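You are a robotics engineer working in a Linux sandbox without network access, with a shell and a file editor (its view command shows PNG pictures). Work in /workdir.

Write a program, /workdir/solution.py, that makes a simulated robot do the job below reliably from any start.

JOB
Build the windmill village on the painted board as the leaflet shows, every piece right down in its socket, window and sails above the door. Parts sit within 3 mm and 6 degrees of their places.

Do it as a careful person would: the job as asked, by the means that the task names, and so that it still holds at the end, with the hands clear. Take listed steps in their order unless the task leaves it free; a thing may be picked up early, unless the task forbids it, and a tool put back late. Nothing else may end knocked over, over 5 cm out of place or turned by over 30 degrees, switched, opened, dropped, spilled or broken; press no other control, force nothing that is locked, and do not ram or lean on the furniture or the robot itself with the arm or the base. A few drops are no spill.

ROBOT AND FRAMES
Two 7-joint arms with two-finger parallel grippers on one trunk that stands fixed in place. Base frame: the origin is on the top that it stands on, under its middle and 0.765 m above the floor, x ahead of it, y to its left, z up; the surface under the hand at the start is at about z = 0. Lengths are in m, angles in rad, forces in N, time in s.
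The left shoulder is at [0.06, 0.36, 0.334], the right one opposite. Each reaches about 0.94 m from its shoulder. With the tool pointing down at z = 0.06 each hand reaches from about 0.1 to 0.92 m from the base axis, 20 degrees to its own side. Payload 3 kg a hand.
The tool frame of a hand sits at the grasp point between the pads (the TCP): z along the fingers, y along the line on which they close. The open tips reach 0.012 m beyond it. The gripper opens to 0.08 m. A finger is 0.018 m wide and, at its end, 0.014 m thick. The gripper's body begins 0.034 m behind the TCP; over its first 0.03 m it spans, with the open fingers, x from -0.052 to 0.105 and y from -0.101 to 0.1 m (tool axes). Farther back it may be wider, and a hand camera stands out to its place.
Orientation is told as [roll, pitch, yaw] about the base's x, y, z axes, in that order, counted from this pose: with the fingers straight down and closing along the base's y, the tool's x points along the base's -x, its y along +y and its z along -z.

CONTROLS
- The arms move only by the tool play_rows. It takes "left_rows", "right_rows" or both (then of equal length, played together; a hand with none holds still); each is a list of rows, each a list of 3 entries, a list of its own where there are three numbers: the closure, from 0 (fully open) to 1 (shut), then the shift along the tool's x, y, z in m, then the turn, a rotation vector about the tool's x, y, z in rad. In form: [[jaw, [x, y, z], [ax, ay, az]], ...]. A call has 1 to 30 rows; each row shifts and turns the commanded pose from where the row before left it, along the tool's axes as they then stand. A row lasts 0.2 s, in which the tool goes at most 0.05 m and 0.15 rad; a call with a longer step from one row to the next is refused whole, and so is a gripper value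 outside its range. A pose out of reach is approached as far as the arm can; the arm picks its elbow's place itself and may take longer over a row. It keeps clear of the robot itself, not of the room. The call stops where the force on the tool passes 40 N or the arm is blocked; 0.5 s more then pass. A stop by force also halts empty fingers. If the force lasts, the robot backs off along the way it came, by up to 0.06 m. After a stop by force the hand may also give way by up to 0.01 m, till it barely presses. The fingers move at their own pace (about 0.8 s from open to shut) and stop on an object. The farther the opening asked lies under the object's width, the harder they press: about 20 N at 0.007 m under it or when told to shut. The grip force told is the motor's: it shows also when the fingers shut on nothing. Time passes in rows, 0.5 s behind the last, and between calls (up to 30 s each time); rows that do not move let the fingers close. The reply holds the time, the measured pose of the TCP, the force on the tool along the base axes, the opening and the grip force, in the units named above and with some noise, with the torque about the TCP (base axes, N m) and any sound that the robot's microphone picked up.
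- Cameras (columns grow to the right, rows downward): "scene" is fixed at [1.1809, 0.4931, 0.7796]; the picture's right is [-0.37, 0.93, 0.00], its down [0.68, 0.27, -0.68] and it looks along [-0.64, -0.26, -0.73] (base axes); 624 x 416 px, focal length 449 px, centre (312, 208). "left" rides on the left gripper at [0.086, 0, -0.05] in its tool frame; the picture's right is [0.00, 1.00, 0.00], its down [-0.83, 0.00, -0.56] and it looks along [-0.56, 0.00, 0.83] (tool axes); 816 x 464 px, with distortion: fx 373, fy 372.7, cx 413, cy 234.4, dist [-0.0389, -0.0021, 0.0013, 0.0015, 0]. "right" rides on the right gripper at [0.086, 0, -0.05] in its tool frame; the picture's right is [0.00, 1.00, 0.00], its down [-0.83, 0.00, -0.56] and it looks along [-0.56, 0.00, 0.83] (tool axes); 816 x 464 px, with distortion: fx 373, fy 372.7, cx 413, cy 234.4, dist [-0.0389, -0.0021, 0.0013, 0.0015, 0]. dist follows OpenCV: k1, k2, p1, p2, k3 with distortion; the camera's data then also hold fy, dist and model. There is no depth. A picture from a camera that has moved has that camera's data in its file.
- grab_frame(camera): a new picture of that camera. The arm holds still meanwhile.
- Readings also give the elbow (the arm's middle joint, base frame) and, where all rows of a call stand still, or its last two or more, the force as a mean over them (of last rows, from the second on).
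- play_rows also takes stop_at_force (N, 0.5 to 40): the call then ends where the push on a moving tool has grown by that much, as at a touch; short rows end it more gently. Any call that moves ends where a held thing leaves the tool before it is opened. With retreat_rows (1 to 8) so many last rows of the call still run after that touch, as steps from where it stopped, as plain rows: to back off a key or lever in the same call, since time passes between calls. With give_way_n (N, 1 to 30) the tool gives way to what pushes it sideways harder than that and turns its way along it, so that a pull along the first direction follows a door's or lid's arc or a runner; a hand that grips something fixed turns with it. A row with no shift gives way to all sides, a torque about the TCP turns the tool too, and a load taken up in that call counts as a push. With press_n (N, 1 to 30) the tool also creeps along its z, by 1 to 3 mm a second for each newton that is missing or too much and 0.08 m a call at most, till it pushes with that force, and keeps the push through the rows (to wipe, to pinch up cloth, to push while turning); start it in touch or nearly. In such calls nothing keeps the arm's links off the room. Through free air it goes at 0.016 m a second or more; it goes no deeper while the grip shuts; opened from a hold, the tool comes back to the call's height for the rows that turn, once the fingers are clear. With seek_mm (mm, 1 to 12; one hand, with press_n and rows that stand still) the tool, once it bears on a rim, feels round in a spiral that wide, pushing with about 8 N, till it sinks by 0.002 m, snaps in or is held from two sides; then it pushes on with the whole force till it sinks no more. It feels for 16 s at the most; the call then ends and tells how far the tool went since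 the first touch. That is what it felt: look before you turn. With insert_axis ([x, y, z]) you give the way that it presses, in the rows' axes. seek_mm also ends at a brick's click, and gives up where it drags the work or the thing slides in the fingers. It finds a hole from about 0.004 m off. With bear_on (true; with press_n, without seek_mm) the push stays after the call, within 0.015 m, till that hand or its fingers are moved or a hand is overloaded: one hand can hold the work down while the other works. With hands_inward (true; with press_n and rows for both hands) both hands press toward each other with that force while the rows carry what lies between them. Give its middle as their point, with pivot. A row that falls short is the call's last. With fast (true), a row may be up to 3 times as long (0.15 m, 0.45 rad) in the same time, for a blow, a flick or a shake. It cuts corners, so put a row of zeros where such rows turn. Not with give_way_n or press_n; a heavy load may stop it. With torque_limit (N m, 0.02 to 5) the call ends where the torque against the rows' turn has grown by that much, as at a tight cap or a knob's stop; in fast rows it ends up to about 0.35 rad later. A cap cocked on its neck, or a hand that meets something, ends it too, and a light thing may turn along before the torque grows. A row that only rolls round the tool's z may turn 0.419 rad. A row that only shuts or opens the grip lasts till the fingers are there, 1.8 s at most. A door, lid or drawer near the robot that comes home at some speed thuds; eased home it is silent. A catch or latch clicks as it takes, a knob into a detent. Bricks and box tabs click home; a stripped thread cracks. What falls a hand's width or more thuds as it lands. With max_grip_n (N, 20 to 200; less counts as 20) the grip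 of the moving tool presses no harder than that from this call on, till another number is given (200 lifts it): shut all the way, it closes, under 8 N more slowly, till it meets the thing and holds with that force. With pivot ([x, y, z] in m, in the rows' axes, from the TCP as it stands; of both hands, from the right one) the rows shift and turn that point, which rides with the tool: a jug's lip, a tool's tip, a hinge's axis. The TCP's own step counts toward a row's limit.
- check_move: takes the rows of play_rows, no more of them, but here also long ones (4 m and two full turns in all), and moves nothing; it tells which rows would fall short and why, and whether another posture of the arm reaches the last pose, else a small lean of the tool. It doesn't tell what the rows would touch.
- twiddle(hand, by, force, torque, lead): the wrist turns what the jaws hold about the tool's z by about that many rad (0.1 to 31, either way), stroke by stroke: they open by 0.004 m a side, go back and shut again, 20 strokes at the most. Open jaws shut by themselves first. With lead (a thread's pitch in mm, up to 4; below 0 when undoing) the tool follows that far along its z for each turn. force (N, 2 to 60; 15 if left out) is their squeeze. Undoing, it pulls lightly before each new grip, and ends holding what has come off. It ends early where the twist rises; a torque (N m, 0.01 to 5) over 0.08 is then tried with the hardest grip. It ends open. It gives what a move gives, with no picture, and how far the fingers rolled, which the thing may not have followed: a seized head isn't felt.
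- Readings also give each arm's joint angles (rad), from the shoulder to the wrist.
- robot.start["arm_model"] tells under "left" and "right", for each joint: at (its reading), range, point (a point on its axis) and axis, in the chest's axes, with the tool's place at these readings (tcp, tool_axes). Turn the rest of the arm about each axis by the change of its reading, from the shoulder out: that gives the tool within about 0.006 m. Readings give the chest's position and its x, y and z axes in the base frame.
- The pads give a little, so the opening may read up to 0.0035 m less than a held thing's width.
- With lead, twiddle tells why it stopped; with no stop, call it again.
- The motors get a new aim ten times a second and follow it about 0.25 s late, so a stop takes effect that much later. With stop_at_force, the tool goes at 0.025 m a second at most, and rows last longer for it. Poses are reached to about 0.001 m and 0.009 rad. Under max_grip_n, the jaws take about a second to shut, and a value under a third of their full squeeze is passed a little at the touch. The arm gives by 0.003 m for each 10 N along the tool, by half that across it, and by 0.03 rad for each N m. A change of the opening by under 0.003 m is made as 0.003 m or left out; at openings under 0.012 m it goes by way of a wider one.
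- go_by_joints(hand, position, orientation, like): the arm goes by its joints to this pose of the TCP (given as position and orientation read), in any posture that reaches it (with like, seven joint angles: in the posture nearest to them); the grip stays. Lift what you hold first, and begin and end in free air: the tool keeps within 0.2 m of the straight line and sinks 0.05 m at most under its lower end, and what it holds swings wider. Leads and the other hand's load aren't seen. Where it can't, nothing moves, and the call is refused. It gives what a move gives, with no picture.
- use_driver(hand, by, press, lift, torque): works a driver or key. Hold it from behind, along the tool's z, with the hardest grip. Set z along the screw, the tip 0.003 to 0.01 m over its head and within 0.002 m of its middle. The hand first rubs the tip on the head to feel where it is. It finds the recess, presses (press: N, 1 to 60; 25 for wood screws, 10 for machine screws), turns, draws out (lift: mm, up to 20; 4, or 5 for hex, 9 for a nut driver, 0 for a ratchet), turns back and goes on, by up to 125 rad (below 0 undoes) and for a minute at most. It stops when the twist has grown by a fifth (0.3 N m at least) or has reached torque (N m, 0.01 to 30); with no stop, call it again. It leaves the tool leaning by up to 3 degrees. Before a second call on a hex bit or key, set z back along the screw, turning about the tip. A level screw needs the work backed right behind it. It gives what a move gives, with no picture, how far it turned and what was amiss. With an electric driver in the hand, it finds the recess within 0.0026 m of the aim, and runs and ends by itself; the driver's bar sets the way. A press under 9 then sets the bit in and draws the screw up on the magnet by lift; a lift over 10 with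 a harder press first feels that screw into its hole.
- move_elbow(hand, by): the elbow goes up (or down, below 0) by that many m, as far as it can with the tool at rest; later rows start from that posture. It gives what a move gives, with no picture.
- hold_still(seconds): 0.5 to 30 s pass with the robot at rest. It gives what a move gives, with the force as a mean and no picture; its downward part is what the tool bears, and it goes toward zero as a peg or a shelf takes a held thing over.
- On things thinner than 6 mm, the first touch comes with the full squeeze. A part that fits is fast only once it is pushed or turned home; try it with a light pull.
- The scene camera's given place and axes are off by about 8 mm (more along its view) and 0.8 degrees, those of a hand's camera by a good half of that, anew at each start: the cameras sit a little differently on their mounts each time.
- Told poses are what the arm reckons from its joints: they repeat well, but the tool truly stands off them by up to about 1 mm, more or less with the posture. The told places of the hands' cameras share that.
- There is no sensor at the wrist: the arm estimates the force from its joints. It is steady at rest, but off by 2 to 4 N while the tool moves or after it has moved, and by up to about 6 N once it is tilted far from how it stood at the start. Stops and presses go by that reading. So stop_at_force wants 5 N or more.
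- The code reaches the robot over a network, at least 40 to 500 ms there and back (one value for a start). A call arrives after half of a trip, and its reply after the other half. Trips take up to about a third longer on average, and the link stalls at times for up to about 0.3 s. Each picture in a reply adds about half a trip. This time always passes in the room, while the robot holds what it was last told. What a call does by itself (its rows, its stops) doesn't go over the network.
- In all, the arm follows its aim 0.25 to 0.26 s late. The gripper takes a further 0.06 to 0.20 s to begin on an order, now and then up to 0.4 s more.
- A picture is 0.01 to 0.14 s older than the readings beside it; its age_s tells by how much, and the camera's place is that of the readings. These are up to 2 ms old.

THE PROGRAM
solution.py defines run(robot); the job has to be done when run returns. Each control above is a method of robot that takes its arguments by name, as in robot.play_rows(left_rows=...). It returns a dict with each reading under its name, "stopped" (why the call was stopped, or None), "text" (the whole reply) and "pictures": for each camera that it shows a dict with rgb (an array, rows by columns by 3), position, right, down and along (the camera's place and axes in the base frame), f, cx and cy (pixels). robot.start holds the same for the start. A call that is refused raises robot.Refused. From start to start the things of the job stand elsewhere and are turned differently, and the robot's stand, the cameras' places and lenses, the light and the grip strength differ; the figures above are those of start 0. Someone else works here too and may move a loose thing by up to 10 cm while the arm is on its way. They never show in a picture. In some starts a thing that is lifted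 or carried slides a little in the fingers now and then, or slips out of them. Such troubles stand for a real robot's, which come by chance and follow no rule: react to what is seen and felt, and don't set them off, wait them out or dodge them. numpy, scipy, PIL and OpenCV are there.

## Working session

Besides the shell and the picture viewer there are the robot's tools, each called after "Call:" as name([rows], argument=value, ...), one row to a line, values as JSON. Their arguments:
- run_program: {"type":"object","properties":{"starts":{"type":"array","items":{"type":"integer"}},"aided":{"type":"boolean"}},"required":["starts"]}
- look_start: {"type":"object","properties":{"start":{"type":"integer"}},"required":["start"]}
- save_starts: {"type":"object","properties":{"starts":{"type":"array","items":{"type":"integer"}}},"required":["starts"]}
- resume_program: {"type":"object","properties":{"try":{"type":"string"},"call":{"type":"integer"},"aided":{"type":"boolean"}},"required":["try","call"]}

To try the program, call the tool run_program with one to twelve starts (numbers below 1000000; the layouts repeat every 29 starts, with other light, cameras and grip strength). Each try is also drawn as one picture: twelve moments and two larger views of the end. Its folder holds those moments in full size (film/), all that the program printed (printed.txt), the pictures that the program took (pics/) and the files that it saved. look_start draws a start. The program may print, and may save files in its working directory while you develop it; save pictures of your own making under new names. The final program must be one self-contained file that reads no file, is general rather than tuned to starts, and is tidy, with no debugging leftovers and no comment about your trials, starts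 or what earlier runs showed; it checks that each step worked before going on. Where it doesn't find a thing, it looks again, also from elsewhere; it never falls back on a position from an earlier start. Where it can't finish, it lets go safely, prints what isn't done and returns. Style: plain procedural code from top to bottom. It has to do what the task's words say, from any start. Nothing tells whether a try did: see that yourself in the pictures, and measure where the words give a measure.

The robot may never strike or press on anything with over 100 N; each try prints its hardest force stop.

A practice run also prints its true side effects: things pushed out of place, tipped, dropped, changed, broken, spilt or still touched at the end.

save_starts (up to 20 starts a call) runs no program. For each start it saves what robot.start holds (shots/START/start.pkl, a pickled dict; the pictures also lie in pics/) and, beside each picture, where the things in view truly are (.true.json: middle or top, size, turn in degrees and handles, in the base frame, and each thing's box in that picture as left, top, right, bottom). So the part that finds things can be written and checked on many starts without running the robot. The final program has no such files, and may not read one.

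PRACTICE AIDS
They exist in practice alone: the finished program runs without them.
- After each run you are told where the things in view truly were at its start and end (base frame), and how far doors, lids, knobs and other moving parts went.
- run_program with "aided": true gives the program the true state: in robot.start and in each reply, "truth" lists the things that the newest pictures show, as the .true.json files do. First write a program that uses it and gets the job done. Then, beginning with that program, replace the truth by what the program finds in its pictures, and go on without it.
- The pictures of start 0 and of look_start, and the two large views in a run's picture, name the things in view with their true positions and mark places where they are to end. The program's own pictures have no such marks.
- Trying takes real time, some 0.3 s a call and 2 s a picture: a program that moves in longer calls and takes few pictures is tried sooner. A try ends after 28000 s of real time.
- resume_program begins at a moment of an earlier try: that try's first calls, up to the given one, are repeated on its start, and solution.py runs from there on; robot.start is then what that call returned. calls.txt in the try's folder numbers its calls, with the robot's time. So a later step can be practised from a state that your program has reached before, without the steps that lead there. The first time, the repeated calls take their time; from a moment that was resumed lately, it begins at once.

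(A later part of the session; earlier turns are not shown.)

```bash
cd /workdir; cat src/i_find.py; cat dev/hooks.py; cat build.sh
```

```text
# ---------------------------------------------------------------- finding the pieces in coloured points

def attitudes(shape):
    """Directions in a piece that may point up, the likely ones first, leaving out those that look alike."""
    kept = []
    spins = turns(2, np.linspace(0, 2 * np.pi, ROUND if shape["mark"] else shape["alike"], endpoint=False))
    for k, up in enumerate([Z] + [comes_to_rest(shape, up) for up in sphere(30)] + list(sphere(150))):
        if all((spins @ up @ other).max() < np.cos((12 if k <= 30 else 22) * DEG) for other in kept):
            kept.append(up)
    return kept


def top_skin(shape, T):
    """Samples of what shows of a piece from above, and points just outside its plan, in the piece's frame."""
    points = carry(T, shape["points"])
    order = np.argsort(-points[:, 2])
    top = order[thin_out(points[order] * (1, 1, 0), 3 * MM)]
    beside = (points[top, None] + lathe([(7 * MM, 0)], 8)).reshape(-1, 3)
    beside = beside[cKDTree(points[top, :2]).query(beside[:, :2])[0] > 6.5 * MM]
    return at_most(top, 70), carry(inv(T), at_most(beside, 30))


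def plan_of(cloud):
    """A cloud as seen from above: in each cell its top's colour and the span of the tops round about."""
    corner = cloud[:, :2].min(0) - 0.02
    cloud = cloud[np.argsort(cloud[:, 2])]
    cells = ((cloud[:, :2] - corner) / (2 * MM)).astype(int)
    grid = np.full((*(cells.max(0) + 10), 4), -1, np.float32)
    grid[tuple(cells.T)] = cloud[:, 2:]
    around = np.ones((3, 3), np.uint8)
    return {"corner": corner, "high": cv2.dilate(grid[..., 0], around), "colour": np.maximum(grid[..., 1:], 0),
            "low": cv2.erode(np.where(grid[..., 0] > -1, grid[..., 0], np.float32(1)), around)}


def plan_match(plan, paints, paint, points, beside):
    """For stacks of samples on a piece and beside it, how well the plan bears them out."""
    def cells(places):
        found = ((places[..., :2] - plan["corner"]) * (0.5 / MM)).astype(np.int32)
        return tuple(np.clip(found[..., k], 0, plan["high"].shape[k] - 1) for k in (0, 1))

    at, z = cells(points), points[..., 2]
    off = np.maximum(z - plan["high"][at], plan["low"][at] - z)
    fits = np.clip(1.1 - off / (7 * MM), -0.5, 1)
    fits = np.where(plan["high"][at] > -1, np.minimum(fits, fits * (0.25 + 0.75 * paints[(*at, paint)])), 0.25)
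    at = cells(beside)
    goes_on = (plan["low"][at] > np.maximum(beside[..., 2] - 5 * MM, 21 * MM)) * (0.3 + 0.7 * paints[at].max(-1))
    return fits.mean(-1) - 0.7 * goes_on.mean(-1)


def candidates(shape, cloud, plan, chance):
    """The poses at which a piece best explains a part of the cloud, with their scores."""
    palette, paint = np.unique(shape["colours"], axis=0, return_inverse=True)
    paints = np.dstack([cv2.dilate(likeness(plan["colour"], colour) ** 0.5, np.ones((2, 2))) for colour in palette])
    raised = cloud[cloud[:, 2] > 14 * MM]
    raised = raised[thin_out(raised[:, :3], 4 * MM)]
    suits = likeness(raised[:, None, 3:], palette) > 0.1
    spins = turns(2, np.arange(0, 2 * np.pi, 10 * MM / shape["radius"]))
    found = []
    for up in attitudes(shape):
        lying = turned_up(up)
        top, beside = top_skin(shape, lying)
        samples = np.vstack([shape["points"][top], beside])
        heights = shape["points"][top] @ up - (shape["hull"] @ up).min()

        def match(poses):
            return plan_match(plan, paints, paint[top], *np.split(carry(poses, samples), [len(top)], axis=1))

        poses = []
        for k in at_most(np.argsort(-heights)[2:len(top) // 2], 3):
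            floor = raised[:, 2] - heights[k]
            anchors = at_most(raised[suits[:, paint[top[k]]] & (floor > -5 * MM) & (floor < 23 * MM), :3], 300)
            stack = np.tile(np.eye(4), (len(anchors), len(spins), 1, 1))
            stack[..., :3, :3] = spins @ lying[:3, :3]
            stack[..., :3, 3] = anchors[:, None] - stack[..., :3, :3] @ samples[k]
            poses.append(stack.reshape(-1, 4, 4))
        poses = np.vstack(poses)
        scores = match(poses)
        for _ in range(3):
            if not len(scores) or scores.max() < 0.25:
                break
            T = poses[scores.argmax()]
            scores[norm(carry(poses, shape["middle"][None])[:, 0] - carry(T, shape["middle"]), axis=1) < 0.02] = -1
            for spread in (1, 0.6, 0.3):
                nudges = np.tile(np.eye(4), (80, 1, 1))
                nudges[1:, :3, :3] = Rotation.from_rotvec(chance.normal(0, spread * 3 * MM / shape["radius"], (79, 3))).as_matrix()
                nudges[1:, :3, 3] = chance.normal(0, spread * 2 * MM, (79, 3))
                tries = T @ shift(shape["middle"]) @ nudges @ shift(-shape["middle"])
                T = tries[match(tries).argmax()]
            found.append((match(T[None])[0], T))
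    return found


def face_mark(shape, T, views, others=()):
    """Spins a round piece till its door, window or axle block lies on that colour: (pose, how clearly)."""
    spun = [T @ turn(Z * a * DEG) for a in range(0, 360, 6)]
    matches = np.array([colour_match(shape, each, views, others, shape["mark"]) for each in spun])
    scores = matches[:, 0] * matches[:, 1] / (matches[:, 1] + 8)
    return spun[scores.argmax()], scores.max()


def likelihood(shape, T):
    """A bonus for a pose in which the piece would stay, and a penalty for one under the table."""
    up = T[2, :3]
    sunk = max(0, -carry(T, shape["hull"])[:, 2].min() - 2 * MM) / (10 * MM)
    return 0.2 * (up[2] > np.cos(12 * DEG)) + 0.1 * (up @ comes_to_rest(shape, up) > np.cos(12 * DEG)) - sunk


def judge(shape, T, views):
    """Fits a guess to the views: (score, pose)."""
    T, edges = fit_edges(shape, T, views, loose_belief(shape, T, 3, 8), reaches=(7, 4, 3))
    if shape["mark"]:
        T = face_mark(shape, T, views)[0]
        T, edges = fit_edges(shape, T, views, loose_belief(shape, T, 2, 4), reaches=(3,))
    return 1.5 * edges + 0.5 * colour_match(shape, T, views)[0] + likelihood(shape, T), T


def views_on(scans, point):
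    """Of each nearby scan the view that shows a point best, and further views where these are few."""
    ranked = []
    for views, _ in scans:
        showing = [view for view in views if in_sight(view, point + sphere(6) * 0.015, []).all()]
        showing.sort(key=lambda view: -unit(point - view["pose"][:3, 3]) @ view["pose"][:3, 2])
        ranked += [(norm(point - view["pose"][:3, 3]) + 0.3 * k, view) for k, view in enumerate(showing)]
    return [view for _, view in sorted(ranked, key=lambda entry: entry[0])[:4]]


def same_pose(shape, T, other):
    return T[:3, 2] @ other[:3, 2] > 0.9 and shape["tree"].query(carry(inv(T) @ other, shape["points"][:60]))[0].max() < 6 * MM


def squared_up(shape, T):
    """The pose turned upright or onto a flat, if it is nearly so."""
    for up in (Z, comes_to_rest(shape, T[2, :3])):
        if up @ T[2, :3] > np.cos(15 * DEG):
            middle = carry(T, shape["middle"])
            return shift(middle) @ turned_up(T[:3, :3] @ up) @ shift(-middle) @ T
    return T


def on_board(job, points):
    local = carry(inv(job["board"]), points)
    return (abs(local[:, :2]) < BOARD_HALF * MM + 7 * MM).all(1) & (abs(local[:, 2] + 3 * MM) < 9 * MM)


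def on_piece(shape, T, points, distance):
    return np.isfinite(shape["tree"].query(carry(inv(T), points), distance_upper_bound=distance)[0])


def on_pieces(job, points, distance):
    near = np.zeros(len(points), bool)
    for name, T in job["poses"].items():
        near |= on_piece(job["kit"][name], T, points, distance)
    return near


def recognise(job, scans, names):
    """Finds these pieces in the scans, the surest first, and notes their poses."""
    cloud = np.vstack([points for _, points in scans])
    plan = plan_of(cloud)
    cloud = cloud[~on_board(job, cloud[:, :3]) & ~on_pieces(job, cloud[:, :3], 7 * MM)]
    guesses = []
    for name in names:
        shape, tried = job["kit"][name], []
        found = candidates(shape, cloud, plan, job["chance"])
        for score, T in sorted(found, key=lambda entry: -entry[0] - likelihood(shape, entry[1])):
            T = squared_up(shape, T)
            if len(tried) < 8 and not any(same_pose(shape, T, other) for other in tried):
                tried.append(T)
                fit, T = judge(shape, T, views_on(scans, carry(T, shape["middle"])))
                doubts = sum(same_pose(shape, T, other) for other in job["refuted"][name])
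                guesses.append((score + fit - 0.3 * doubts, name, T))
    for score, name, T in sorted(guesses, key=lambda entry: -entry[0]):
        skin = carry(T, job["kit"][name]["points"][:200])
        if score > 1.8 and name not in job["poses"] and on_pieces(job, skin, 5 * MM).mean() < 0.15:
            job["poses"][name] = T
            job["lost"].pop(name, None)


def note_clutter(job, scans):
    """Keeps the heights of all else that the scans show, in place of what was known there."""
    cloud = np.vstack([points for _, points in scans])
    cloud = cloud[~on_board(job, cloud[:, :3])]
    bare = cloud[cloud[:, 2] < 3 * MM, 3:]
    if len(bare):
        cloud[(likeness(cloud[:, 3:], np.median(bare, axis=0)) > 0.45) & (cloud[:, 2] < 25 * MM), 2] = 0
    for name, T in job["poses"].items():
        shape = job["kit"][name]
        in_holder = T[2, 2] > 0.95 and shape["tippy"]
        near = on_piece(shape, T, cloud[:, :3], 10 * MM) & (cloud[:, 2] > 30 * MM * in_holder)
        cloud[near, 2] = np.minimum(cloud[near, 2], min(10 * MM, carry(T, shape["hull"])[:, 2].min()))
    tops = relief(cloud[:, :3], 2 * MM, (0,), floor=-1)
    heights = cv2.morphologyEx(cv2.medianBlur(tops["layers"][0][..., 0].copy(), 5), cv2.MORPH_OPEN, np.ones((3, 3), np.uint8))
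    cells = np.argwhere(heights > -1)
    kept = job["clutter"]
    for views, _ in scans:
        kept = kept[~in_sight(views[0], kept, []) | (norm(kept - views[0]["pose"][:3, 3], axis=1) > 0.4)]
    job["clutter"] = np.vstack([kept, np.c_[tops["corner"] + (cells + 0.5) * tops["cell"], heights[tuple(cells.T)]]])


def lose(job, name, T):
    """Notes that a piece may no longer be at that pose."""
    job["poses"].pop(name, None)
    job["lost"][name] = T


def survey(job, spots):
    """Scans the table at these spots and finds anew what lies loose there."""
    scans = []
    for spot in sorted(spots, key=lambda spot: nearer_hand(spot) != job["working"]):
        hand = nearer_hand(spot)
        if 0.1 < reach_to(hand, spot) < 0.95 and make_ready(job, hand):
            scans.append(scan(job, hand, spot))
    scans = [found for found in scans if found and len(found[1])]
    if scans:
        for name, T in list(job["poses"].items()):
            if name not in job["seated"] and norm(spots[:, :2] - T[:2, 3], axis=1).min() < 0.13:
                lose(job, name, T)
        recognise(job, scans, [name for name in job["kit"] if name not in job["poses"]])
        note_clutter(job, scans)


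def survey_round(job, place):
    survey(job, place * (1, 1, 0) + lathe([(0.06, 0)], 3))


def search(job, name):
    """Looks for a piece where it was last seen, then round the board, then farther out."""
    if name in job["lost"]:
        survey_round(job, carry(job["lost"][name], job["kit"][name]["middle"]))
    for xs, ys in (((-0.26, 0, 0.27), (-0.22, -0.1, 0.03)), ((-0.42, -0.21, 0, 0.21, 0.42), (-0.32, -0.12, 0.08))):
        if name not in job["poses"]:
            survey(job, carry(job["board"], box(xs, ys, (0,))))
    return name in job["poses"]




# ======== DEV HOOKS (not in final)
import time as _time, pickle as _pickle, os as _os, traceback as _tb
np.set_printoptions(precision=1,suppress=True,linewidth=200)
_t0=_time.time(); _S={'n':0,'ov':0,'job':None}
_OPT.update(_OPT.get('per',{}).get(int((_os.getcwd()+'start-1').split('start')[1].split('/')[0] or -1) if 'start' in _os.getcwd() else -1,{}))
class _Done(BaseException): pass
class _Skip(BaseException): pass
def _log(*a):
    with open('log.txt','a') as f: print('%4d c%d'%(_time.time()-_t0,_S['n']),*a,file=f)
def _six(T): return ' '.join('%.1f'%v for v in np.r_[T[:3,3]*1000,turn_of(T)/DEG])
def _tilt(T): return round(np.arccos(np.clip(T[2,2],-1,1))/DEG)
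class _Robot:
    def __init__(s,r): s._r=r; s.start=r.start; s.Refused=r.Refused
    def __getattr__(s,n):
        f=getattr(s._r,n)
        def g(**k):
            try: out=f(**k)
            except s.Refused as e: _log('   REFUSED',n,str(e)[:30],*([joints_of(_S['job'],k['hand']).round(2).tolist(),np.round(k['like'],2).tolist()] if 'like' in k and _S['job'] else [])); raise
            if n=='go_by_joints' and _S['job']:
                q0,q1,q2=joints_of(_S['job'],k['hand']),np.array(k['like']),np.array(out[k['hand']+'_joint angles'])
                with open('swings.txt','a') as f_: print(_S['n'],int(k['hand']=='right'),*np.r_[q0,q1,q2,out['time_s']-_S['job']['reading']['time_s']].round(3),file=f_)
                if abs(q1-q2).max()>.3: _log('   ASTRAY',q0.round(2).tolist(),q1.round(2).tolist(),q2.round(2).tolist())
            if n!='check_move': _S['n']+=1
            elif 'no clear' in out['text']: _S['noclear']=_S.get('noclear',0)+1
            if out.get('stopped'):
                h=k.get('hand') or ('left' if 'left_rows' in k else 'right')
                j=_S['job'];hd=j and j['held']; _S['hard']=_S.get('hard',0)+(n=='go_by_joints' and 'left the' not in out['stopped'])
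                if j and 'changed by as' not in out['stopped']: _pickle.dump({k:v for k,v in j.items() if k not in('robot','kit')},open('stop%d.pkl'%_S['n'],'wb'))
                d=inv(seat_of(j,hd['name']))@tool_pose({'reading':out},h)@hd['pose'] if hd else None
                _log('   touch' if 'changed by as' in out['stopped'] else '   STOP '+n+' '+out['stopped'][:120],d[:3,3]*1000 if hd and norm(d[:3,3])<.04 else np.array(out[h+'_position'])*1000)
            for key in out:
                if 'sound' in key or 'heard' in key: _log('   SOUND',n,out[key])
            return out
        return g
def _overlay(view,shape,T,text,size=300):
    c,d=project(view,carry(T,shape['middle'])); r=shape['radius']*1.15*view['lens'][0,0]/d;k=size/(2*r)
    A=np.array([[k,0,size/2-k*c[0]],[0,k,size/2-k*c[1]]])
    if view['pose'][2,1]>0: A=np.array([[-1,0,size],[0,-1,size]])@np.vstack([A,[0,0,1]])
    im=cv2.warpAffine(np.ascontiguousarray(view['image'][:,:,::-1]),A,(size,size),flags=cv2.INTER_CUBIC)
    rims,b=outline(view,shape,T,[],250)
    for p in project(view,carry(T,rims[:,0]))[0]@A[:,:2].T+A[:,2]: cv2.circle(im,(int(p[0]*16),int(p[1]*16)),12,(0,255,0),-1,cv2.LINE_AA,4)
    for cc,t in (((0,0,0),3),((255,255,255),1)): cv2.putText(im,text,(3,14),0,.45,cc,t)
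    return im
def _wrap(name,after,before=None):
    f=globals()[name]
    def g(*a,**k):
        b=before(*a,**k) if before else None
        r=f(*a,**k)
        try: after(r,b,*a,**k)
        except Exception: _log('hook error',name,_tb.format_exc()[-300:])
        return r
    globals()[name]=g
def _keep(kind,name,shape,T,views,score):
    _os.makedirs('ov',exist_ok=True)
    for i,v in enumerate(views): cv2.imwrite('ov/%04d_%d_%s_%s.jpg'%(_S['n'],i,kind,name.replace(' ','')),_overlay(v,shape,T,'c%d %s %.2f'%(_S['n'],kind,score)))
    small=[dict(v,image=cv2.imencode('.jpg',v['image'],[1,97])[1],fingers=[t for _,t in v['fingers']]) for v in views]
    _pickle.dump((name,T,small,dict(_S['job']['poses']),_S['job']['board']),open('ov/%04d_%s_%s.pkl'%(_S['n'],kind,name.replace(' ','')),'wb'))
def _a(r,b,shape,views,prior,*a): _S['prev']=_S.get('fit'); _S['fit']=(r[0],r[1],views,prior)
_wrap('best_fit',_a)
def _a(r,b,job,hand,name):
    T,s,views,_=_S['fit']; _keep('look',name,job['kit'][name],T,views,s); e=seat_error(job,name)
    _log(' look',hand[0],name,r,'%.2f'%s,len(views),'mid',carry(T,job['kit'][name]['middle'])*1000,'tilt',_tilt(T),'UNMARKED'*(name in job['unmarked']),'err %.1f %.1f %.1f'%(e[0]/MM,e[1]/MM,e[2]/DEG) if e[0]<.02 else '')
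_wrap('look_closely',_a)
def _a(r,b,job,view,*a):
    h=job['held']; _keep('held',h['name'],job['kit'][h['name']],view['tool']@h['pose'],[view],_S['prev'][1])
    d=h['pose']@inv(b)
    if not r or norm(d[:3,3])>_OPT.get('quiet',1)*.001 or norm(turn_of(d))>_OPT.get('quiet',1)*1.2*DEG:
        _log('   held',r,'%.2f %.2f'%(_S['prev'][1],_S['fit'][1]) if _S['fit'][2][0] is view else 'skin','d',_six(d),'w %.1f'%(job['reading'][h['hand']+'_width']*1000))
_wrap('see_held',_a,lambda job,view,*a:job['held']['pose'].copy())
def _a(r,b,job,view):
    d=inv(b)@job['board']
    if not r or norm(d[:3,3])>.0015: _log('   board',r,_six(d))
_wrap('follow_board',_a,lambda job,view:job['board'])
def _a(r,b,job,hand,name):
    if not r:
        _pickle.dump({k:v for k,v in job.items() if k not in('robot','kit')},open('noplan%d.pkl'%_S['n'],'wb')); return _log('  NO PLAN',hand,name)
    sh=job['kit'][name];G=sh['grasps'][r['grasp']];T=seat_of(job,r['socket'])@r['spin'] if r['socket'] else r['pose']
    _log('  plan',hand[0],r['socket'] or 'rest %s t%d'%(T[:2,3]*1000,_tilt(T)),'w',round(sh['widths'][r['grasp']]*1000),'at',G[:3,3]*1000,'tilts',180-_tilt(job['poses'][name]@G),180-_tilt(T@G))
_wrap('plan_move',_a)
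def _a(r,b,job,hand,name):
    if len(job['failed'])>b or _S.get('noclear'): _log('  approach',bool(r),'refused',len(job['failed'])-b,'no-clear',_S.pop('noclear',0))
_wrap('approach',_a,lambda job,*a:len(job['failed']))
_wrap('pick',lambda r,b,job,hand,*a: r or _log('  PICK FAILED fit %.2f'%_S['fit'][1],'grip',_S.get('grip')),lambda *a:_S.pop('grip',0))
def _a(r,b,job,hand,target,*a,**k):
    if not r and not job['reading']['stopped']: _log('   SHORT',_six(inv(target)@tool_pose(job,hand)),job['reading']['text'][-160:].replace(chr(10),' ') if 'short' in job['reading']['text'] else '')
_wrap('glide',_a)
def _a(r,b,job,hand,opening,**k):
    if opening==0: _S['grip']=r
_wrap('set_jaws',_a)
_wrap('insert',lambda r,b,*a: r or _log('  INSERT FAILED'))
_wrap('lay_down',lambda r,b,*a: r or _log('  LAY FAILED'))
_wrap('travel',lambda r,b,*a: r or _log('  TRAVEL FAILED'))
_wrap('find_board',lambda r,b,*a: _log('  FIND BOARD',r))
def _b(job,way):
    h=job['held']; d=inv(seat_of(job,h['name']))@tool_pose(job,h['hand'])@h['pose']
    if norm(d[:3,3])<.03: _log('   release at',_six(d))
    if _OPT.get('press') and norm(d[:3,3])<.03:
        job['reading']=job['robot'].play_rows(**{h['hand']+'_rows':[[1,[0,0,0],[0,0,0]]]*10},press_n=18,insert_axis=(-way@job['aim'][h['hand']][:3,:3]).tolist())
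        _log('   pressed',job['reading']['text'][-200:].replace(chr(10),' ') if 'click' in job['reading']['text'] else '');see_held(job,snap(job,h['hand']))
        _log('   after press',_six(inv(seat_of(job,h['name']))@tool_pose(job,h['hand'])@h['pose']))
_wrap('let_go',lambda *a:0,_b)
_wrap('calibrate',lambda r,b,job,hand: _log('calibrate',hand,r,r and _six(job['mount'][hand]),'board',_six(job['board'])))
def _a(r,b,job,scans,names):
    _log('recognise',len(scans),'scans; missing',[n for n in names if n not in job['poses']])
    if len(names)>3 or any(n not in job['poses'] for n in names): _pickle.dump(({k:v for k,v in job.items() if k not in('robot','kit')},[(v,c.astype(np.float32)) for v,c in scans]),open('scan%d.pkl'%_S['n'],'wb'))
_wrap('recognise',_a)
def _b(job,name):
    _pickle.dump({k:v for k,v in job.items() if k not in('robot','kit')},open('job%d.pkl'%_S['n'],'wb')); _log('==',name); _S['t']=_time.time()
    if name==_OPT.get('until'): raise _Done()
_wrap('set_piece',lambda *a:0,_b)
_sp=set_piece; _S['skipped']=[]
def set_piece(job,name):
    job['seated'][:]=[n for n in job['seated'] if n not in _S['skipped']]
    if name in _S['skipped']: return False
    if name not in _OPT.get('only',[name]): _S['skipped'].append(name); return True
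    try: r=(job['kit'][name]['on'] not in _S['skipped']) and _sp(job,name)
    except _Skip: r=False
    if not r:
        _log('GAVE UP',name)
        if name in job['seated']: return False
        _S['skipped'].append(name)
    return True
def _b(*a):
    if _time.time()-_S.get('t',_t0)>_OPT.get('limit',900)+400*(not a[0]['seated']) and not a[0]['held']: _log('TIME LIMIT'); raise _Skip()
_wrap('snap',lambda *a:0,_b)
_begin=begin
def begin(robot):
    if 'job' in _OPT:
        job=_pickle.load(open(_OPT['job'],'rb')); job.update(robot=robot,kit=build_kit()); job.setdefault('lost',{}); job.setdefault('moves',0); job.setdefault('bumps',[]); _S['n']=int(_OPT['job'].split('job')[-1][:-4])
    else: job=_begin(robot)
    _S['job']=job
    return job
_run=run
def run(robot):
    try: _run(_Robot(robot))
    except _Done: pass
    except Exception: _log(_tb.format_exc()); raise
    _log('end')
def _a(r,b,prior,T):
    if abs(prior['spread'][2]-.0025)<1e-9 and abs(prior['spread'][0]-.0003)<1e-9 and _S.get('fit') and _S['fit'][0] is T: _log('   roof %.1f score %.2f'%(r[2]*1000,_S['fit'][1]))
_wrap('departure',_a)
def _a(r,b,views,planes,*a,**k):
    if _OPT.get('sweeps'):
        _S['sw']=_S.get('sw',0)+1; _pickle.dump(([dict(v,fingers=[t for _,t in v['fingers']]) for v in views],r.astype(np.float32)),open('sweep%d.pkl'%_S['sw'],'wb'))
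_wrap('sweep',_a)
def _b(*a):
    if _time.time()-_t0>_OPT.get('total',3600): _log('TOTAL LIMIT'); raise _Done()
    if _S.get('hard',0)>_OPT.get('hard',2): _log('TOO MANY STOPS'); raise _Done()
_wrap('snap',lambda *a:0,_b); _wrap('travel',lambda *a:0,_b)

#!/bin/bash
# ./build.sh            -> final;   ./build.sh "dict(until='x',job='path',limit=900)" -> with dev hooks
cd /workdir; cat src/*.py > solution.py
if [ -n "$1" ]; then echo "_OPT=$1" >> solution.py; cat dev/hooks.py >> solution.py; fi
python3 -c "import solution" && rm -rf __pycache__
```

```bash
cd /workdir; cat dev/dbg.py; cat dev/ed.py dev/lg.py dev/cn.py; ls dev; cat solution.py | tail -60
```

```text
import glob,pickle,time,sys,os
for f in sorted(glob.glob('/workdir/src/*.py')): exec(compile(open(f).read(),f,'exec'))
np.set_printoptions(precision=2, suppress=True, linewidth=170)
from off import sheet, grid
def overlay(view,items,centre=None,size=370,radius=None,text=''):
    shape,T=items[0]
    c,d=project(view,carry(T,shape['middle']) if centre is None else centre)
    r=(radius or shape['radius'])*1.1*view['lens'][0,0]/d;k=size/(2*r)
    A=np.array([[k,0,size/2-k*c[0]],[0,k,size/2-k*c[1]]])
    if view['pose'][2,1]>0: A=np.array([[-1,0,size],[0,-1,size]])@np.vstack([A,[0,0,1]])
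    im=cv2.warpAffine(np.ascontiguousarray(view['image'][:,:,::-1]),A,(size,size),flags=cv2.INTER_CUBIC)
    for (shape,T),col in zip(items,[(0,255,0),(255,0,255),(255,255,0),(0,255,255)]*5):
        rims,b=outline(view,shape,T,[],500)
        for p,bb in zip(project(view,carry(T,rims[:,0]))[0]@A[:,:2].T+A[:,2],b):
            cv2.circle(im,(int(p[0]*16),int(p[1]*16)),14,col,-1,cv2.LINE_AA,4)
    for cc,t in (((0,0,0),3),((255,255,255),1)): cv2.putText(im,text,(3,14),0,.45,cc,t)
    return im
import json
def loadpic(path,mount=np.eye(4)):
    p=json.load(open(path[:-4]+'.json')); p['rgb']=cv2.imread(path)[:,:,::-1]
    return view_of(p,mount)
def truth_of(start):
    out={}
    for f in glob.glob(f'/workdir/shots/{start}/pics/*.true.json'):
        for t in json.load(open(f))['things']: out[t['name']]=t
    return out
def topmap(cloud,px=.0012,zmax=.09,lo=None,hi=None):
    lo=cloud[:,:2].min(0) if lo is None else np.array(lo); hi=cloud[:,:2].max(0) if hi is None else np.array(hi)
    w,h=((hi-lo)/px).astype(int)+2
    a=np.zeros((h,w,3),np.uint8);b=a.copy()
    c=cloud[((cloud[:,:2]>lo)&(cloud[:,:2]<hi)).all(1)];c=c[np.argsort(c[:,2])]
    cm=cv2.applyColorMap(np.arange(256,dtype=np.uint8)[None],cv2.COLORMAP_TURBO)[0]
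    u=((c[:,0]-lo[0])/px).astype(int);v=((hi[1]-c[:,1])/px).astype(int)
    for du,dv in ((1,1),(0,1),(1,0),(0,0)):
        if c.shape[1]>3: a[v+dv,u+du]=np.clip(c[:,5:2:-1],0,255)
        b[v+dv,u+du]=cm[np.clip((c[:,2]+.005)/zmax*255,0,255).astype(int)]
    return a,b
TRUE={"tower foot":"mill tower foot","tower top":"mill tower top","olive tree":"little olive tree","donkey":"clay donkey"}
def vs_truth(shape,T,t):
    return np.r_[(carry(T,shape['middle'])-t['centre'])*1000,np.arccos(np.clip(T[2,2],-1,1))/DEG-t['tilt'],(np.arctan2(T[1,0],T[0,0])/DEG-t['yaw']+180)%360-180].round(1)
def loadov(path):
    name,T,small,poses,board=pickle.load(open(path,'rb'))
    views=[dict(v,image=cv2.imdecode(v['image'],1),fingers=[(FINGER,t) for t in v['fingers']]) for v in small]
    return name,T,views,poses,board
def loadjob(path):
    job=pickle.load(open('/workdir/runs/'+path,'rb')); job['kit']=build_kit(); job.setdefault('lost',{}); job.setdefault('bumps',[]); job['robot']=type('R',(),{'check_move':lambda s,**k:{'text':''}})(); return job
def roommap(room,c,r=.09,zmax=.05,px=740):
    h=room['fine'];g=np.mgrid[-r:r:px*1j,-r:r:px*1j];P=np.dstack([c[0]+g[1],c[1]-g[0],0*g[0]])
    return cv2.applyColorMap(np.clip(-above(h,0,P)/zmax*255,0,255).astype(np.uint8),cv2.COLORMAP_TURBO)
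def why(job,hand,name):
    shape,T=job['kit'][name],job['poses'][name]; room=surroundings(job,name)
    chosen=clears_piece(shape,way_out(job,name)@T[:3,:3],np.arange(len(shape['grasps'])))
    tools=T@shape['grasps'][chosen];w=shape['widths'][chosen]
    for ww in np.unique(w):
        k=w==ww
        f=lowest_over(room['fine'],1,tools[k],both_fingers(FINGER_FINE,np.minimum(OPEN,w[k]+PLAY)))*1000
        f0=lowest_over(room['fine'],0,tools[k],both_fingers(FINGER_FINE,w[k]))*1000
        h=lowest_over(room['fine'],2,tools[k],HAND_FINE)*1000
        print('w',ww,'clear',k.sum(),'finger best',f.max().round(1),(f>1.5).sum(),'closed',(f0>1).sum(),'hand',(h>5).sum(),'crowd',np.isfinite(crowding(job,hand,room,tools[k],w[k])).sum(),'stance',np.isfinite(stance_costs(job,hand,room,tools[k],w[k])).sum())
    print('spots',np.round(free_spots(job,hand,room,shape['radius']+.005),2)[:,:2].tolist() if free_spots(job,hand,room,shape['radius']+.005) else None)
def upgrade(job):
    job.setdefault('lost',{})
    if 'hanging' not in job:
        points=job['tall'];job["tall"], crown = points[points[:, 2] <= 0.29], points[points[:, 2] > 0.29]
        stems = np.r_[np.median(crown[:, :2], axis=0), 0.15] - crown
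        job["tall"] = np.vstack([job["tall"], crown + 0.45 * stems])
        job["hanging"] = np.vstack([crown] + [crown + share * stems - 0.06 * Z for share in (0, 0.2, 0.35)])
    return job
def tilt(T): return round(np.arccos(np.clip(T[2,2],-1,1))/DEG)
def show(job,name,r):
    if not r: return print(name,'NO PLAN')
    sh=job['kit'][name];G=sh['grasps'][r['grasp']];T=seat_of(job,r['socket'])@r['spin'] if r['socket'] else r['pose']
    print(name,'->',r['socket'] or 'rest %s t%d'%(T[:2,3]*1000,tilt(T)),'w',round(sh['widths'][r['grasp']]*1000),'at',G[:3,3]*1000,'tilts',180-tilt(job['poses'][name]@G),180-tilt(T@G))
    return T
import os
os.chdir('/workdir/src')
def sub(p,a,b,new):
    s=open(p).read();i=s.index(a);j=s.index(b,i) if b else len(s);open(p,'w').write(s[:i]+new+s[j:])
def rep(p,a,b):
    s=open(p).read();assert a in s,(p,a);open(p,'w').write(s.replace(a,b))
"""python3 dev/lg.py RUNPREFIX : one line per piece, details only where something was unusual"""
import sys,glob,re
for d in sorted(glob.glob('/workdir/runs/%s*'%sys.argv[1])):
    try: L=open(d+'/log.txt').read().split('\n')
    except Exception: continue
    print('#',d.split('/')[-1],L[-2][:12]); blocks=[]
    for l in L:
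        if ' == ' in l or not blocks: blocks.append([l])
        else: blocks[-1].append(l)
    seen=set()
    for b in blocks:
        name=b[0].split('== ')[-1]; second=name in seen; seen.add(name); ev=[]
        for l in b[1:]:
            c=re.search(r' c(\d+)',l); c=c.group(1) if c else ''
            if ' plan ' in l: ev.append(('rest' if ' rest ' in l else 'seat' if name in l else 'spare')+('R' if ' plan r ' in l and 'start' in d and 0 else ''))
            elif ' look ' in l and ' False ' in l: ev.append('NOLOOK@'+c)
            elif 'UNMARKED' in l: ev.append('UNMARKED@'+c)
            elif 'held False' in l: ev.append('heldF@'+c)
            elif 'recognise' in l: m=l.split('recognise ')[1].replace(' scans; missing ','').replace('[]',''); ev.append('scan'+m)
            elif 'board False' in l: ev.append('boardF')
            elif ' touch ' in l: ev.append('t')
            elif 'approach' in l: ev.append('app(%s)'%','.join(re.findall(r'\d+',l.split('approach')[1])))
            else:
                m=re.search(r'([A-Z]{3,}(?: [A-Z]{2,})*|Traceback|hook error|calibrate \w+ False)',l)
                if m: ev.append(m.group(1)+'@'+c)
        out=[]
        for e in ev:
            if out and out[-1][0].split('@')[0]==e.split('@')[0]: out[-1][1]+=1
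            else: out.append([e,1])
        s=' '.join(e+('*%d'%n if n>1 else '') for e,n in out)
        if s not in('seat t','seat','','scan9 seat t'): print('  ',b[0].split()[1] if ' == ' in b[0] else '',name+'(2)'*second+':',s[:400])
import sys,pickle
for a in sys.argv[1:]:
    run=a.split('/')[0]; t=pickle.load(open('/workdir/runs/'+a+'.pkl','rb'))['reading']['time_s']
    L=[l.split() for l in open(f'/workdir/runs/{run}/calls.txt')]
    print(a,t,[' '.join(l) for l in L if abs(float(l[1])-t)<.35])
cal1.py
cn.py
dbg.py
e1.py
e2.py
e3.py
e4.py
ed.py
explib.py
f1.py
hooks.py
lg.py
m1.py
m2.py
m3.py
m5.py
m6.py
m7.py
o1.txt
o2.txt
off.py
ov.py
p1.py
p17.pkl
s1.py
seen.py
st1.py
t1.py
t10.py
t11.py
t12.py
t13.py
t14.py
t15.py
t16.py
t2.py
t3.py
t4.py
t5.py
t6.py
t7.py
t8.py
t9.py
x6.npy


def tool_at(hand, joints):
    return link_frames(hand, joints)[..., 6, :, :]


def arm_balls(frames):
    riding = frames[..., ARM_BALLS[:, 0].astype(int), :, :]
    return np.einsum("...kij,kj->...ki", riding[..., :3, :3], ARM_BALLS[:, 1:4]) + riding[..., :3, 3]


def postures(hand, tools, samples=100):
    """All postures for a stack of tool poses, the last joint sampled: (index of the pose, joints)."""
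    rolls = np.linspace(JOINT_LOW[6] + 0.1, JOINT_HIGH[6] - 0.1, samples) * JOINT_SIGN[hand][6]
    index, q7, branch = (g.ravel() for g in np.meshgrid(np.arange(len(tools)), rolls, (1, -1), indexing="ij"))
    R = tools[index, :3, :3] @ turns(2, -q7)
    wrist = tools[index, :3, 3] - SHOULDER[hand] - R @ WRIST
    a, b = norm(UPPER_ARM), norm(FOREARM)
    bend = ((wrist ** 2).sum(1) - a * a - b * b) / (2 * a * b)
    q4 = np.arcsin(UPPER_ARM[0] / a) - np.arcsin(FOREARM[0] / b) + np.arccos(np.clip(bend, -1, 1))
    in_forearm = turns(1, -q4) @ UPPER_ARM + FOREARM
    in_wrist = np.einsum("nij,ni->nj", R, wrist)
    ratio = in_forearm[:, 2] / np.hypot(in_wrist[:, 0], in_wrist[:, 2])
    ok = (abs(bend) < 0.985) & (abs(ratio) < 1)
    index, q7, branch, R, q4, in_forearm, in_wrist, ratio = (
        v[ok] for v in (index, q7, branch, R, q4, in_forearm, in_wrist, ratio))
    q6 = branch * np.arccos(ratio) - np.arctan2(in_wrist[:, 0], in_wrist[:, 2])
    between = np.einsum("nij,nj->ni", turns(1, q6), in_wrist)
    q5 = np.arctan2(0, in_forearm[:, 0]) - np.arctan2(between[:, 1], between[:, 0])
    R = R @ turns(1, -q6) @ turns(2, -q5) @ turns(1, -q4)
    q1, q3 = np.arctan2(R[:, 1, 2], R[:, 0, 2]), np.arctan2(R[:, 2, 1], -R[:, 2, 0])
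    q2 = np.arccos(np.clip(R[:, 2, 2], -1, 1))
    q = np.vstack([np.c_[q1, q2, q3, q4, q5, q6, q7], np.c_[q1 + np.pi, -q2, q3 + np.pi, q4, q5, q6, q7]])
    q[:, :6] = (q[:, :6] + np.pi) % (2 * np.pi) - np.pi
    q *= JOINT_SIGN[hand]
    ok = ((q > JOINT_LOW + 0.04) & (q < JOINT_HIGH - 0.04)).all(1)
    return np.tile(index, 2)[ok], q[ok]


def strain(joints):
    """How awkward postures are: near a joint's end, stretched out, or with the elbow swung aside."""
    room = np.minimum(joints - JOINT_LOW, JOINT_HIGH - joints)
    return (2 * (np.clip(1 - room / 0.35, 0, 1) ** 2).sum(-1) + 4 * np.clip(1.1 - joints[..., 3], 0, 1) ** 2
            + 0.25 * joints[..., 2] ** 2 + 0.1 * joints[..., 4] ** 2 + 0.1 * joints[..., 0] ** 2
            + (np.sin(joints[..., 1]) * np.sin(joints[..., 2])) ** 2 + 3 * np.clip(0.3 - joints[..., 5], 0, 1))


def go(robot,q):
    T=tool_at('left',np.array(q));a=Rotation.from_matrix(T[:3,:3]@FINGERS_DOWN).as_euler('xyz')
    return robot.go_by_joints(hand='left',position=T[:3,3].tolist(),orientation=a.tolist(),like=list(q))
def run(robot):
    S=np.loadtxt('/workdir/runs/025_start109/swings.txt');ims=[]
    for r in S[(S[:,0]>=687)&(S[:,0]<=711)]: go(robot,r[9:16])
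    r=S[S[:,0]==712][0]
    for s in (.2,.4,.5,.6,.7,.8,.9,1):
        go(robot,r[2:9]+s*(r[9:16]-r[2:9]));p=robot.grab_frame(camera='scene')['pictures']['scene']
        d=np.array([.62,.2,.15])-p['position'];u,v=[int(p[c]+p['f']*(d@p[a])/(d@p['along'])) for c,a in (('cx','right'),('cy','down'))]
        im=cv2.resize(np.asarray(p['rgb'],np.uint8)[v-75:v+75,u-75:u+75,::-1],None,fx=2,fy=2,interpolation=cv2.INTER_CUBIC)
        ims.append(cv2.putText(im,str(s),(3,15),0,.5,(0,255,0),2))
    cv2.imwrite('sheet.png',np.vstack([np.hstack(ims[i:i+4]) for i in range(0,len(ims),4)]))
```

View /workdir/runs/031_start109/sheet.png

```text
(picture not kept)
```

```bash
cd /workdir; du -sh runs/* | sort -h | tail -20; ls runs/031_start109 runs/031_start109/pics; ls runs/006_start6; df -h /workdir | tail -1; sed -n 1,60p src/c_models.py
```

```text
2.2M	runs/024_start35
2.3M	runs/021_start32
6.1M	runs/020_start65
7.1M	runs/029_start109
7.3M	runs/028_start109
7.4M	runs/026_start109
9.5M	runs/027_start109
11M	runs/030_start109
12M	runs/031_start109
13M	runs/023_start30
13M	runs/023_start49
55M	runs/021_start34
64M	runs/024_start37
99M	runs/020_start46
116M	runs/024_start51
154M	runs/020_start51
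494M	runs/025_start88
722M	runs/025_start107
809M	runs/025_start104
1.3G	runs/025_start109
runs/031_start109:
calls.txt
film
film.png
pics
printed.txt
sheet.png
solution.py

runs/031_start109/pics:
752_left.json
752_left.png
760_scene.json
760_scene.png
762_scene.json
762_scene.png
764_scene.json
764_scene.png
766_scene.json
766_scene.png
768_scene.json
768_scene.png
770_scene.json
770_scene.png
772_scene.json
772_scene.png
774_scene.json
774_scene.png
calls.txt
film.png
printed.txt
solution.py
/dev/vda        252G  5.4G   76G   7% /
# ---------------------------------------------------------------- the kit, as convex solids (sizes in mm)

COLOURS = {"stone": (188, 175, 148), "sand": (185, 165, 120), "blue": (72, 112, 195), "tile": (185, 90, 70),
           "wood": (110, 78, 62), "bark": (78, 60, 52), "cypress": (60, 96, 64), "olive": (122, 150, 110),
           "grey": (98, 94, 97), "white": (210, 213, 215), "lawn": (76, 93, 50), "water": (40, 50, 62),
           "canvas": (180, 170, 155)}
ROUND = 24


def solid(points, colour="grey"):
    """The convex hull of points: its planes, its edges with their two faces, and its triangles."""
    points = np.array(points, float) * MM
    hull = ConvexHull(points)
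    normals = hull.equations[:, :3]
    edges = [(*points[np.delete(hull.simplices[i], k)], normals[i], normals[j])
             for i, row in enumerate(hull.neighbors) for k, j in enumerate(row)
             if i < j and normals[i] @ normals[j] < 0.99999]
    planes = hull.equations[np.unique(hull.equations.round(5), axis=0, return_index=True)[1]]
    return {"planes": planes.astype(np.float32), "edges": np.array(edges), "triangles": points[hull.simplices],
            "normals": normals, "corners": points[hull.vertices], "colour": COLOURS[colour]}


def box(xs, ys, zs):
    return np.array(list(itertools.product(xs, ys, zs)), float)


def lathe(profile, sides=24, span=None):
    """Points of a (radius, height) profile turned about z."""
    angles = (np.arange(sides) if span is None else np.array(span)) * 2 * np.pi / sides
    return np.array([(r * np.cos(a), r * np.sin(a), z) for r, z in profile for a in angles])


def ring(profile, colour):
    return [solid(lathe(profile, 24, (k, k + 1)), colour) for k in range(24)]


def egg(middle, radii, pitch=0):
    ball = lathe([(np.sin(a), np.cos(a)) for a in np.linspace(0.2, np.pi - 0.2, 6)], 10)
    return (ball * radii * 1.03) @ turns(1, pitch * DEG).T + middle


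def slab(outline, ys):
    """Points of an (x, z) outline drawn out along y."""
    return [(x, y, z) for x, z in outline for y in ys]


def arched(half, foot, top, ys):
    arc = [(half * np.cos(a), top - half + half * np.sin(a)) for a in np.linspace(0, np.pi, 7)]
    return slab(arc + [(-half, foot), (half, foot)], ys)


AXLE_MOUTH = shift((0, -33.7 * MM, 29 * MM)) @ turn(X * 80 * DEG)


def tower_foot():
    return [solid(lathe([(28, 0), (29, 1), (29, 10), (27.4, 52)]), "stone"),
            *ring([(20.5, 52), (27.4, 52), (27.1, 60), (22.2, 60), (20.5, 58.4)], "stone"),
            solid(box((-8.9, 8.9), (-39, -26), (0, 14)), "stone"),
            solid(arched(9.4, 14, 43.5, (-29.1, -25)), "white"), solid(arched(7.6, 14, 41.5, (-29.5, -25)), "blue")]
```

View /workdir/start0/pics/000_scene.png

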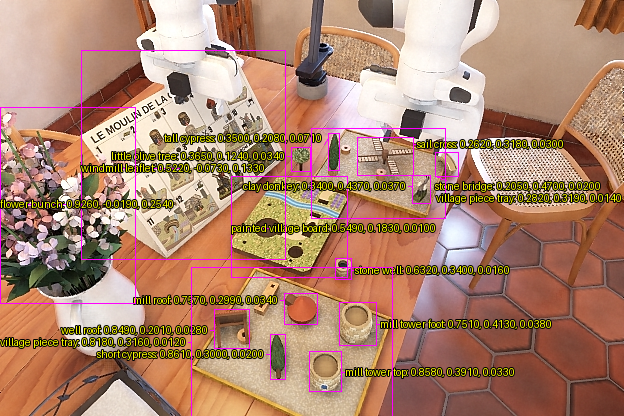

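```bash
cd /workdir; rm -rf runs/020_start46/{ov,pics,*.pkl} runs/020_start51/{ov,pics,*.pkl} runs/021_start34/{ov,pics} runs/024_start{37,51}/{ov,pics} runs/025_start88/{pics,ov}; sed -n 60,175p src/c_models.py; grep -n "^def " src/d_fit.py src/g_board.py src/h_stereo.py
```

```text
def tower_top():
    return [solid(lathe([(19, 0), (20, 1), (20, 8)]), "stone"), solid(lathe([(27.2, 8), (25.9, 42)]), "stone"),
            *ring([(20.5, 42), (25.9, 42), (25.6, 49.9), (22.2, 49.9), (20.5, 48.4)], "stone"),
            solid(arched(6.8, 17.2, 36.8, (-27.5, -23)), "white"), solid(arched(4.9, 19.3, 34.7, (-27.9, -23)), "blue")]


def mill_roof():
    block = carry(AXLE_MOUTH, box((-8.6, 8.6), (-8.7, 8.5), (-26, 0)) * MM) / MM
    hole = carry(AXLE_MOUTH, lathe([(3.5, -1), (3.5, 0.15)], 12) * MM) / MM
    return [solid(lathe([(19, 0), (20, 1), (20, 8)]), "bark"),
            solid(lathe([(28.5, 8), (28.5, 18.7), (1.2, 52)]), "tile"), solid(block, "wood"), solid(hole, "bark")]


def cypress(height):
    profile = zip((5.6, 10, 12.5, 13.3, 12.7, 11.2, 7.8, 4.8, 1.2), (0, 0.06, 0.15, 0.3, 0.48, 0.66, 0.83, 0.95, 1))
    return [solid(lathe([(3, 0), (4, 1), (4, 16)], 12), "bark"),
            solid(lathe([(r, 14.2 + share * (height - 14.2)) for r, share in profile], 16), "cypress")]


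def olive_tree():
    crown = [(24.7 * np.sin(a), 50.8 + 16.6 * np.cos(a)) for a in np.linspace(0.15, np.pi - 0.15, 10)]
    return [solid(lathe([(3, 0), (4, 1), (4, 21)], 12), "bark"), solid(lathe([(4, 21), (8.5, 37)], 12), "bark"),
            solid(lathe(crown, 20), "olive")]


def sail_cross():
    solids = [solid(lathe([(2, 0), (3.5, 2.5), (3.5, 23)], 12), "wood"), solid(lathe([(8, 23), (8, 45)], 16), "wood")]
    blade = [(box((6, 74), (-1.4, 1.4), (29.2, 33.2)), "wood"), (box((20.2, 73.8), (19.6, 21.2), (29.6, 31.6)), "wood"),
             (box((21, 73), (1.4, 19.6), (29.3, 29.9)), "canvas")]
    blade += [(box((x - 0.8, x + 0.8), (1.4, 19.6), (29.6, 31.6)), "wood") for x in np.linspace(21, 73, 7)]
    return solids + [solid(part @ turns(2, a * DEG).T, colour) for a in (45, 135, 225, 315) for part, colour in blade]


def stone_well():
    return [solid(lathe([(15, 0), (16, 1), (16, 22)]), "stone"), solid(lathe([(11, 21), (11, 22.2)]), "water"),
            *ring([(11, 22), (16, 22), (16, 29), (11, 29)], "stone"),
            *ring([(11, 29), (17, 29), (17, 32), (11, 32)], "stone")]


def well_roof():
    solids = [solid([(x, y, z) for x in (-29, 29) for y, z in ((-15, 55), (15, 55), (15, 60.6), (0, 68.4), (-15, 60.6))], "wood"),
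              solid(lathe([(2.8, -22), (2.8, 22)], 10)[:, ::-1] + (0, 0, 45), "bark")]
    for side in (-1, 1):
        leg = np.vstack([box((-3, 3), (-3, 3), (1, 55)), box((-2.2, 2.2), (-2.2, 2.2), (0,))])
        tiles = [(x, side * y, z) for x in (-29, 29) for y, z in ((0, 68.4), (0, 71.5), (16, 63.2), (15, 60.6))]
        solids += [solid(leg + (25 * side, 0, 0), "wood"), solid(tiles, "tile")]
    return solids


def stone_bridge():
    xs = (-30, -18, -16, -12, -6, 0, 6, 12, 16, 18, 30)
    under = {x: 9 + 11 * np.sqrt(max(0, 1 - (x / 18) ** 2)) for x in xs}
    deck = {x: 27 - 9 * (x / 30) ** 2 for x in xs}
    solids = []
    for ends in zip(xs, xs[1:]):
        pier = max(map(abs, ends)) == 30
        solids.append(solid(slab([(x, z) for x in ends for z in (0 if pier else under[x], deck[x])], (-12, 12)), "sand"))
        solids += [solid(slab([(x, deck[x] + rise) for x in ends for rise in (0, 4)], ys), "sand")
                   for ys in ((-12, -9), (9, 12))]
    return solids


def clay_donkey():
    plinth = [(x, side * y, z) for x, y in ((-23, 9.7), (12, 9.7), (23, 3.8)) for side in (-1, 1) for z in (0, 12)]
    solids = [solid(plinth, "lawn"), solid(egg((-3, 0, 34), (16.2, 7, 7.5)), "grey"),
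              solid(egg((13.4, 0, 41.5), (8.5, 4, 4.5), -50), "grey"), solid(egg((21, 0, 45.3), (7.2, 3.8, 4), 25), "grey"),
              solid(egg((26.6, 0, 42.1), (3, 3, 3)), "white")]
    for side in (-1, 1):
        solids += [solid(egg((-2.8, 7 * side, 37.1), (7.6, 4.6, 8)), "white"),
                   solid(egg((16.2, 3 * side, 53.3), (2, 1.3, 5.3), -12), "grey")]
        solids += [solid(lathe([(2, 12), (2, 32)], 10) + (x, 4 * side, 0), "grey") for x in (-12.5, 7.5)]
    return solids


def outside_of(shape, points):
    """For each point and each solid of a shape, how far the point lies beyond the solid's planes."""
    planes = shape["planes"]
    return np.maximum.reduceat(points.astype(np.float32) @ planes[:, :3].T + planes[:, 3], shape["first"], axis=1)


def joined(solids):
    return {"planes": np.vstack([s["planes"] for s in solids]),
            "first": np.cumsum([0] + [len(s["planes"]) for s in solids[:-1]]),
            "corners": np.vstack([s["corners"] for s in solids])}


def skin_points(body, spacing):
    """Points spread over a solid, each with its normal."""
    a, b, c = body["triangles"].transpose(1, 0, 2)
    face = np.repeat(np.arange(len(a)), np.ceil(2 * norm(np.cross(b - a, c - a), axis=1) / spacing ** 2).astype(int))
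    u, v = np.sort(np.random.default_rng(0).random((2, len(face), 1)), axis=0)
    points = u * a[face] + (v - u) * b[face] + (1 - v) * c[face]
    return np.c_[points, body["normals"][face]][thin_out(points, spacing)]


def shape_of(solids):
    """A piece's solids together with samples of their outer skin and of their outer edges."""
    shape = joined(solids)
    skin, rims = [], []
    for k, body in enumerate(solids):
        rim = np.array([np.r_[a + (b - a) * (i + 0.5) / count, unit(b - a), left, right]
                        for a, b, left, right in body["edges"]
                        for count in [round(norm(b - a) / (1.8 * MM))] for i in range(count)])
        for samples, kept in ((skin_points(body, 1.2 * MM), skin), (rim, rims)):
            free = np.delete(outside_of(shape, samples[:, :3]), k, axis=1).min(1) > 0.05 * MM
            kept.append(np.c_[samples[free], np.tile(body["colour"], (free.sum(), 1))])
    shape["points"], shape["normals"], shape["colours"] = np.hsplit(np.random.default_rng(0).permutation(np.vstack(skin)), 3)
    shape["rims"] = np.vstack(rims).reshape(-1, 5, 3)
    shape["tree"] = cKDTree(shape["points"])
    shape["middle"] = (shape["corners"].min(0) + shape["corners"].max(0)) / 2
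    shape["radius"] = norm(shape["corners"] - shape["middle"], axis=1).max()
    return shape


src/d_fit.py:3:def project(view, points):
src/d_fit.py:10:def rays(view, pixels):
src/d_fit.py:15:def within(view, pixels, border):
src/d_fit.py:19:def sample(image, pixels):
src/d_fit.py:24:def tint(rgb):
src/d_fit.py:30:def likeness(seen, painted):
src/d_fit.py:36:def hidden_by(shape, T, eye, points):
src/d_fit.py:54:def in_sight(view, points, blockers):
src/d_fit.py:61:def outline(view, shape, T, others, count):
src/d_fit.py:73:def edge_marks(view, rims, border, T, reach):
src/d_fit.py:97:def belief(T, frame, shifts, angles):
src/d_fit.py:102:def loose_belief(shape, T, shifts=5, angles=10):
src/d_fit.py:106:def departure(prior, T):
src/d_fit.py:112:def fit_edges(shape, T, views, prior, others=(), reaches=(10, 5, 3)):
src/d_fit.py:151:def colour_match(shape, T, views, others=(), only=None):
src/d_fit.py:166:def best_fit(shape, views, prior, others, chance, starts, guesses=()):
src/d_fit.py:180:def find_patch(image, patch, corner, reach):
src/d_fit.py:192:def fit_points(view, prior, places, pixels):
src/d_fit.py:208:def follow_skin(shape, T, before, view, prior):
src/g_board.py:10:def polygon(x, y, apothem, sides):
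src/g_board.py:14:def oblong(x, y, half_x, half_y):
src/g_board.py:24:def board_mask(outlines, pixel):
src/g_board.py:34:def plane_to_image(view, plane):
src/g_board.py:38:def chart_to_plane(half, pixel):
src/g_board.py:42:def from_above(view, plane, half, pixel):
src/g_board.py:49:def spot_board(view, around, radius):
src/g_board.py:71:def board_chart(view, board, margin=0):
src/g_board.py:76:def match_paint(paint, view, board, reach):
src/g_board.py:89:def board_seen(job, view, reach=14):
src/g_board.py:95:def solve_mount(views, board):
src/g_board.py:125:def learn_board(job, views, board):
src/g_board.py:140:def calibrate(job, hand):
src/g_board.py:169:def make_ready(job, hand):
src/h_stereo.py:3:def finger_mask(view):
src/h_stereo.py:10:def sweep(views, planes):
src/h_stereo.py:40:def cross_of_views(job, hand, room, aside):
src/h_stereo.py:53:def off_robot(job, hand, cloud, margin):
src/h_stereo.py:59:def note_tall_things(job, points):
src/h_stereo.py:75:def tall_points(job, hand, cameras, room):
src/h_stereo.py:87:def look_around(job, hand):
src/h_stereo.py:107:def reach_to(hand, point):
src/h_stereo.py:111:def nearer_hand(point):
src/h_stereo.py:115:def scan(job, hand, target):
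```

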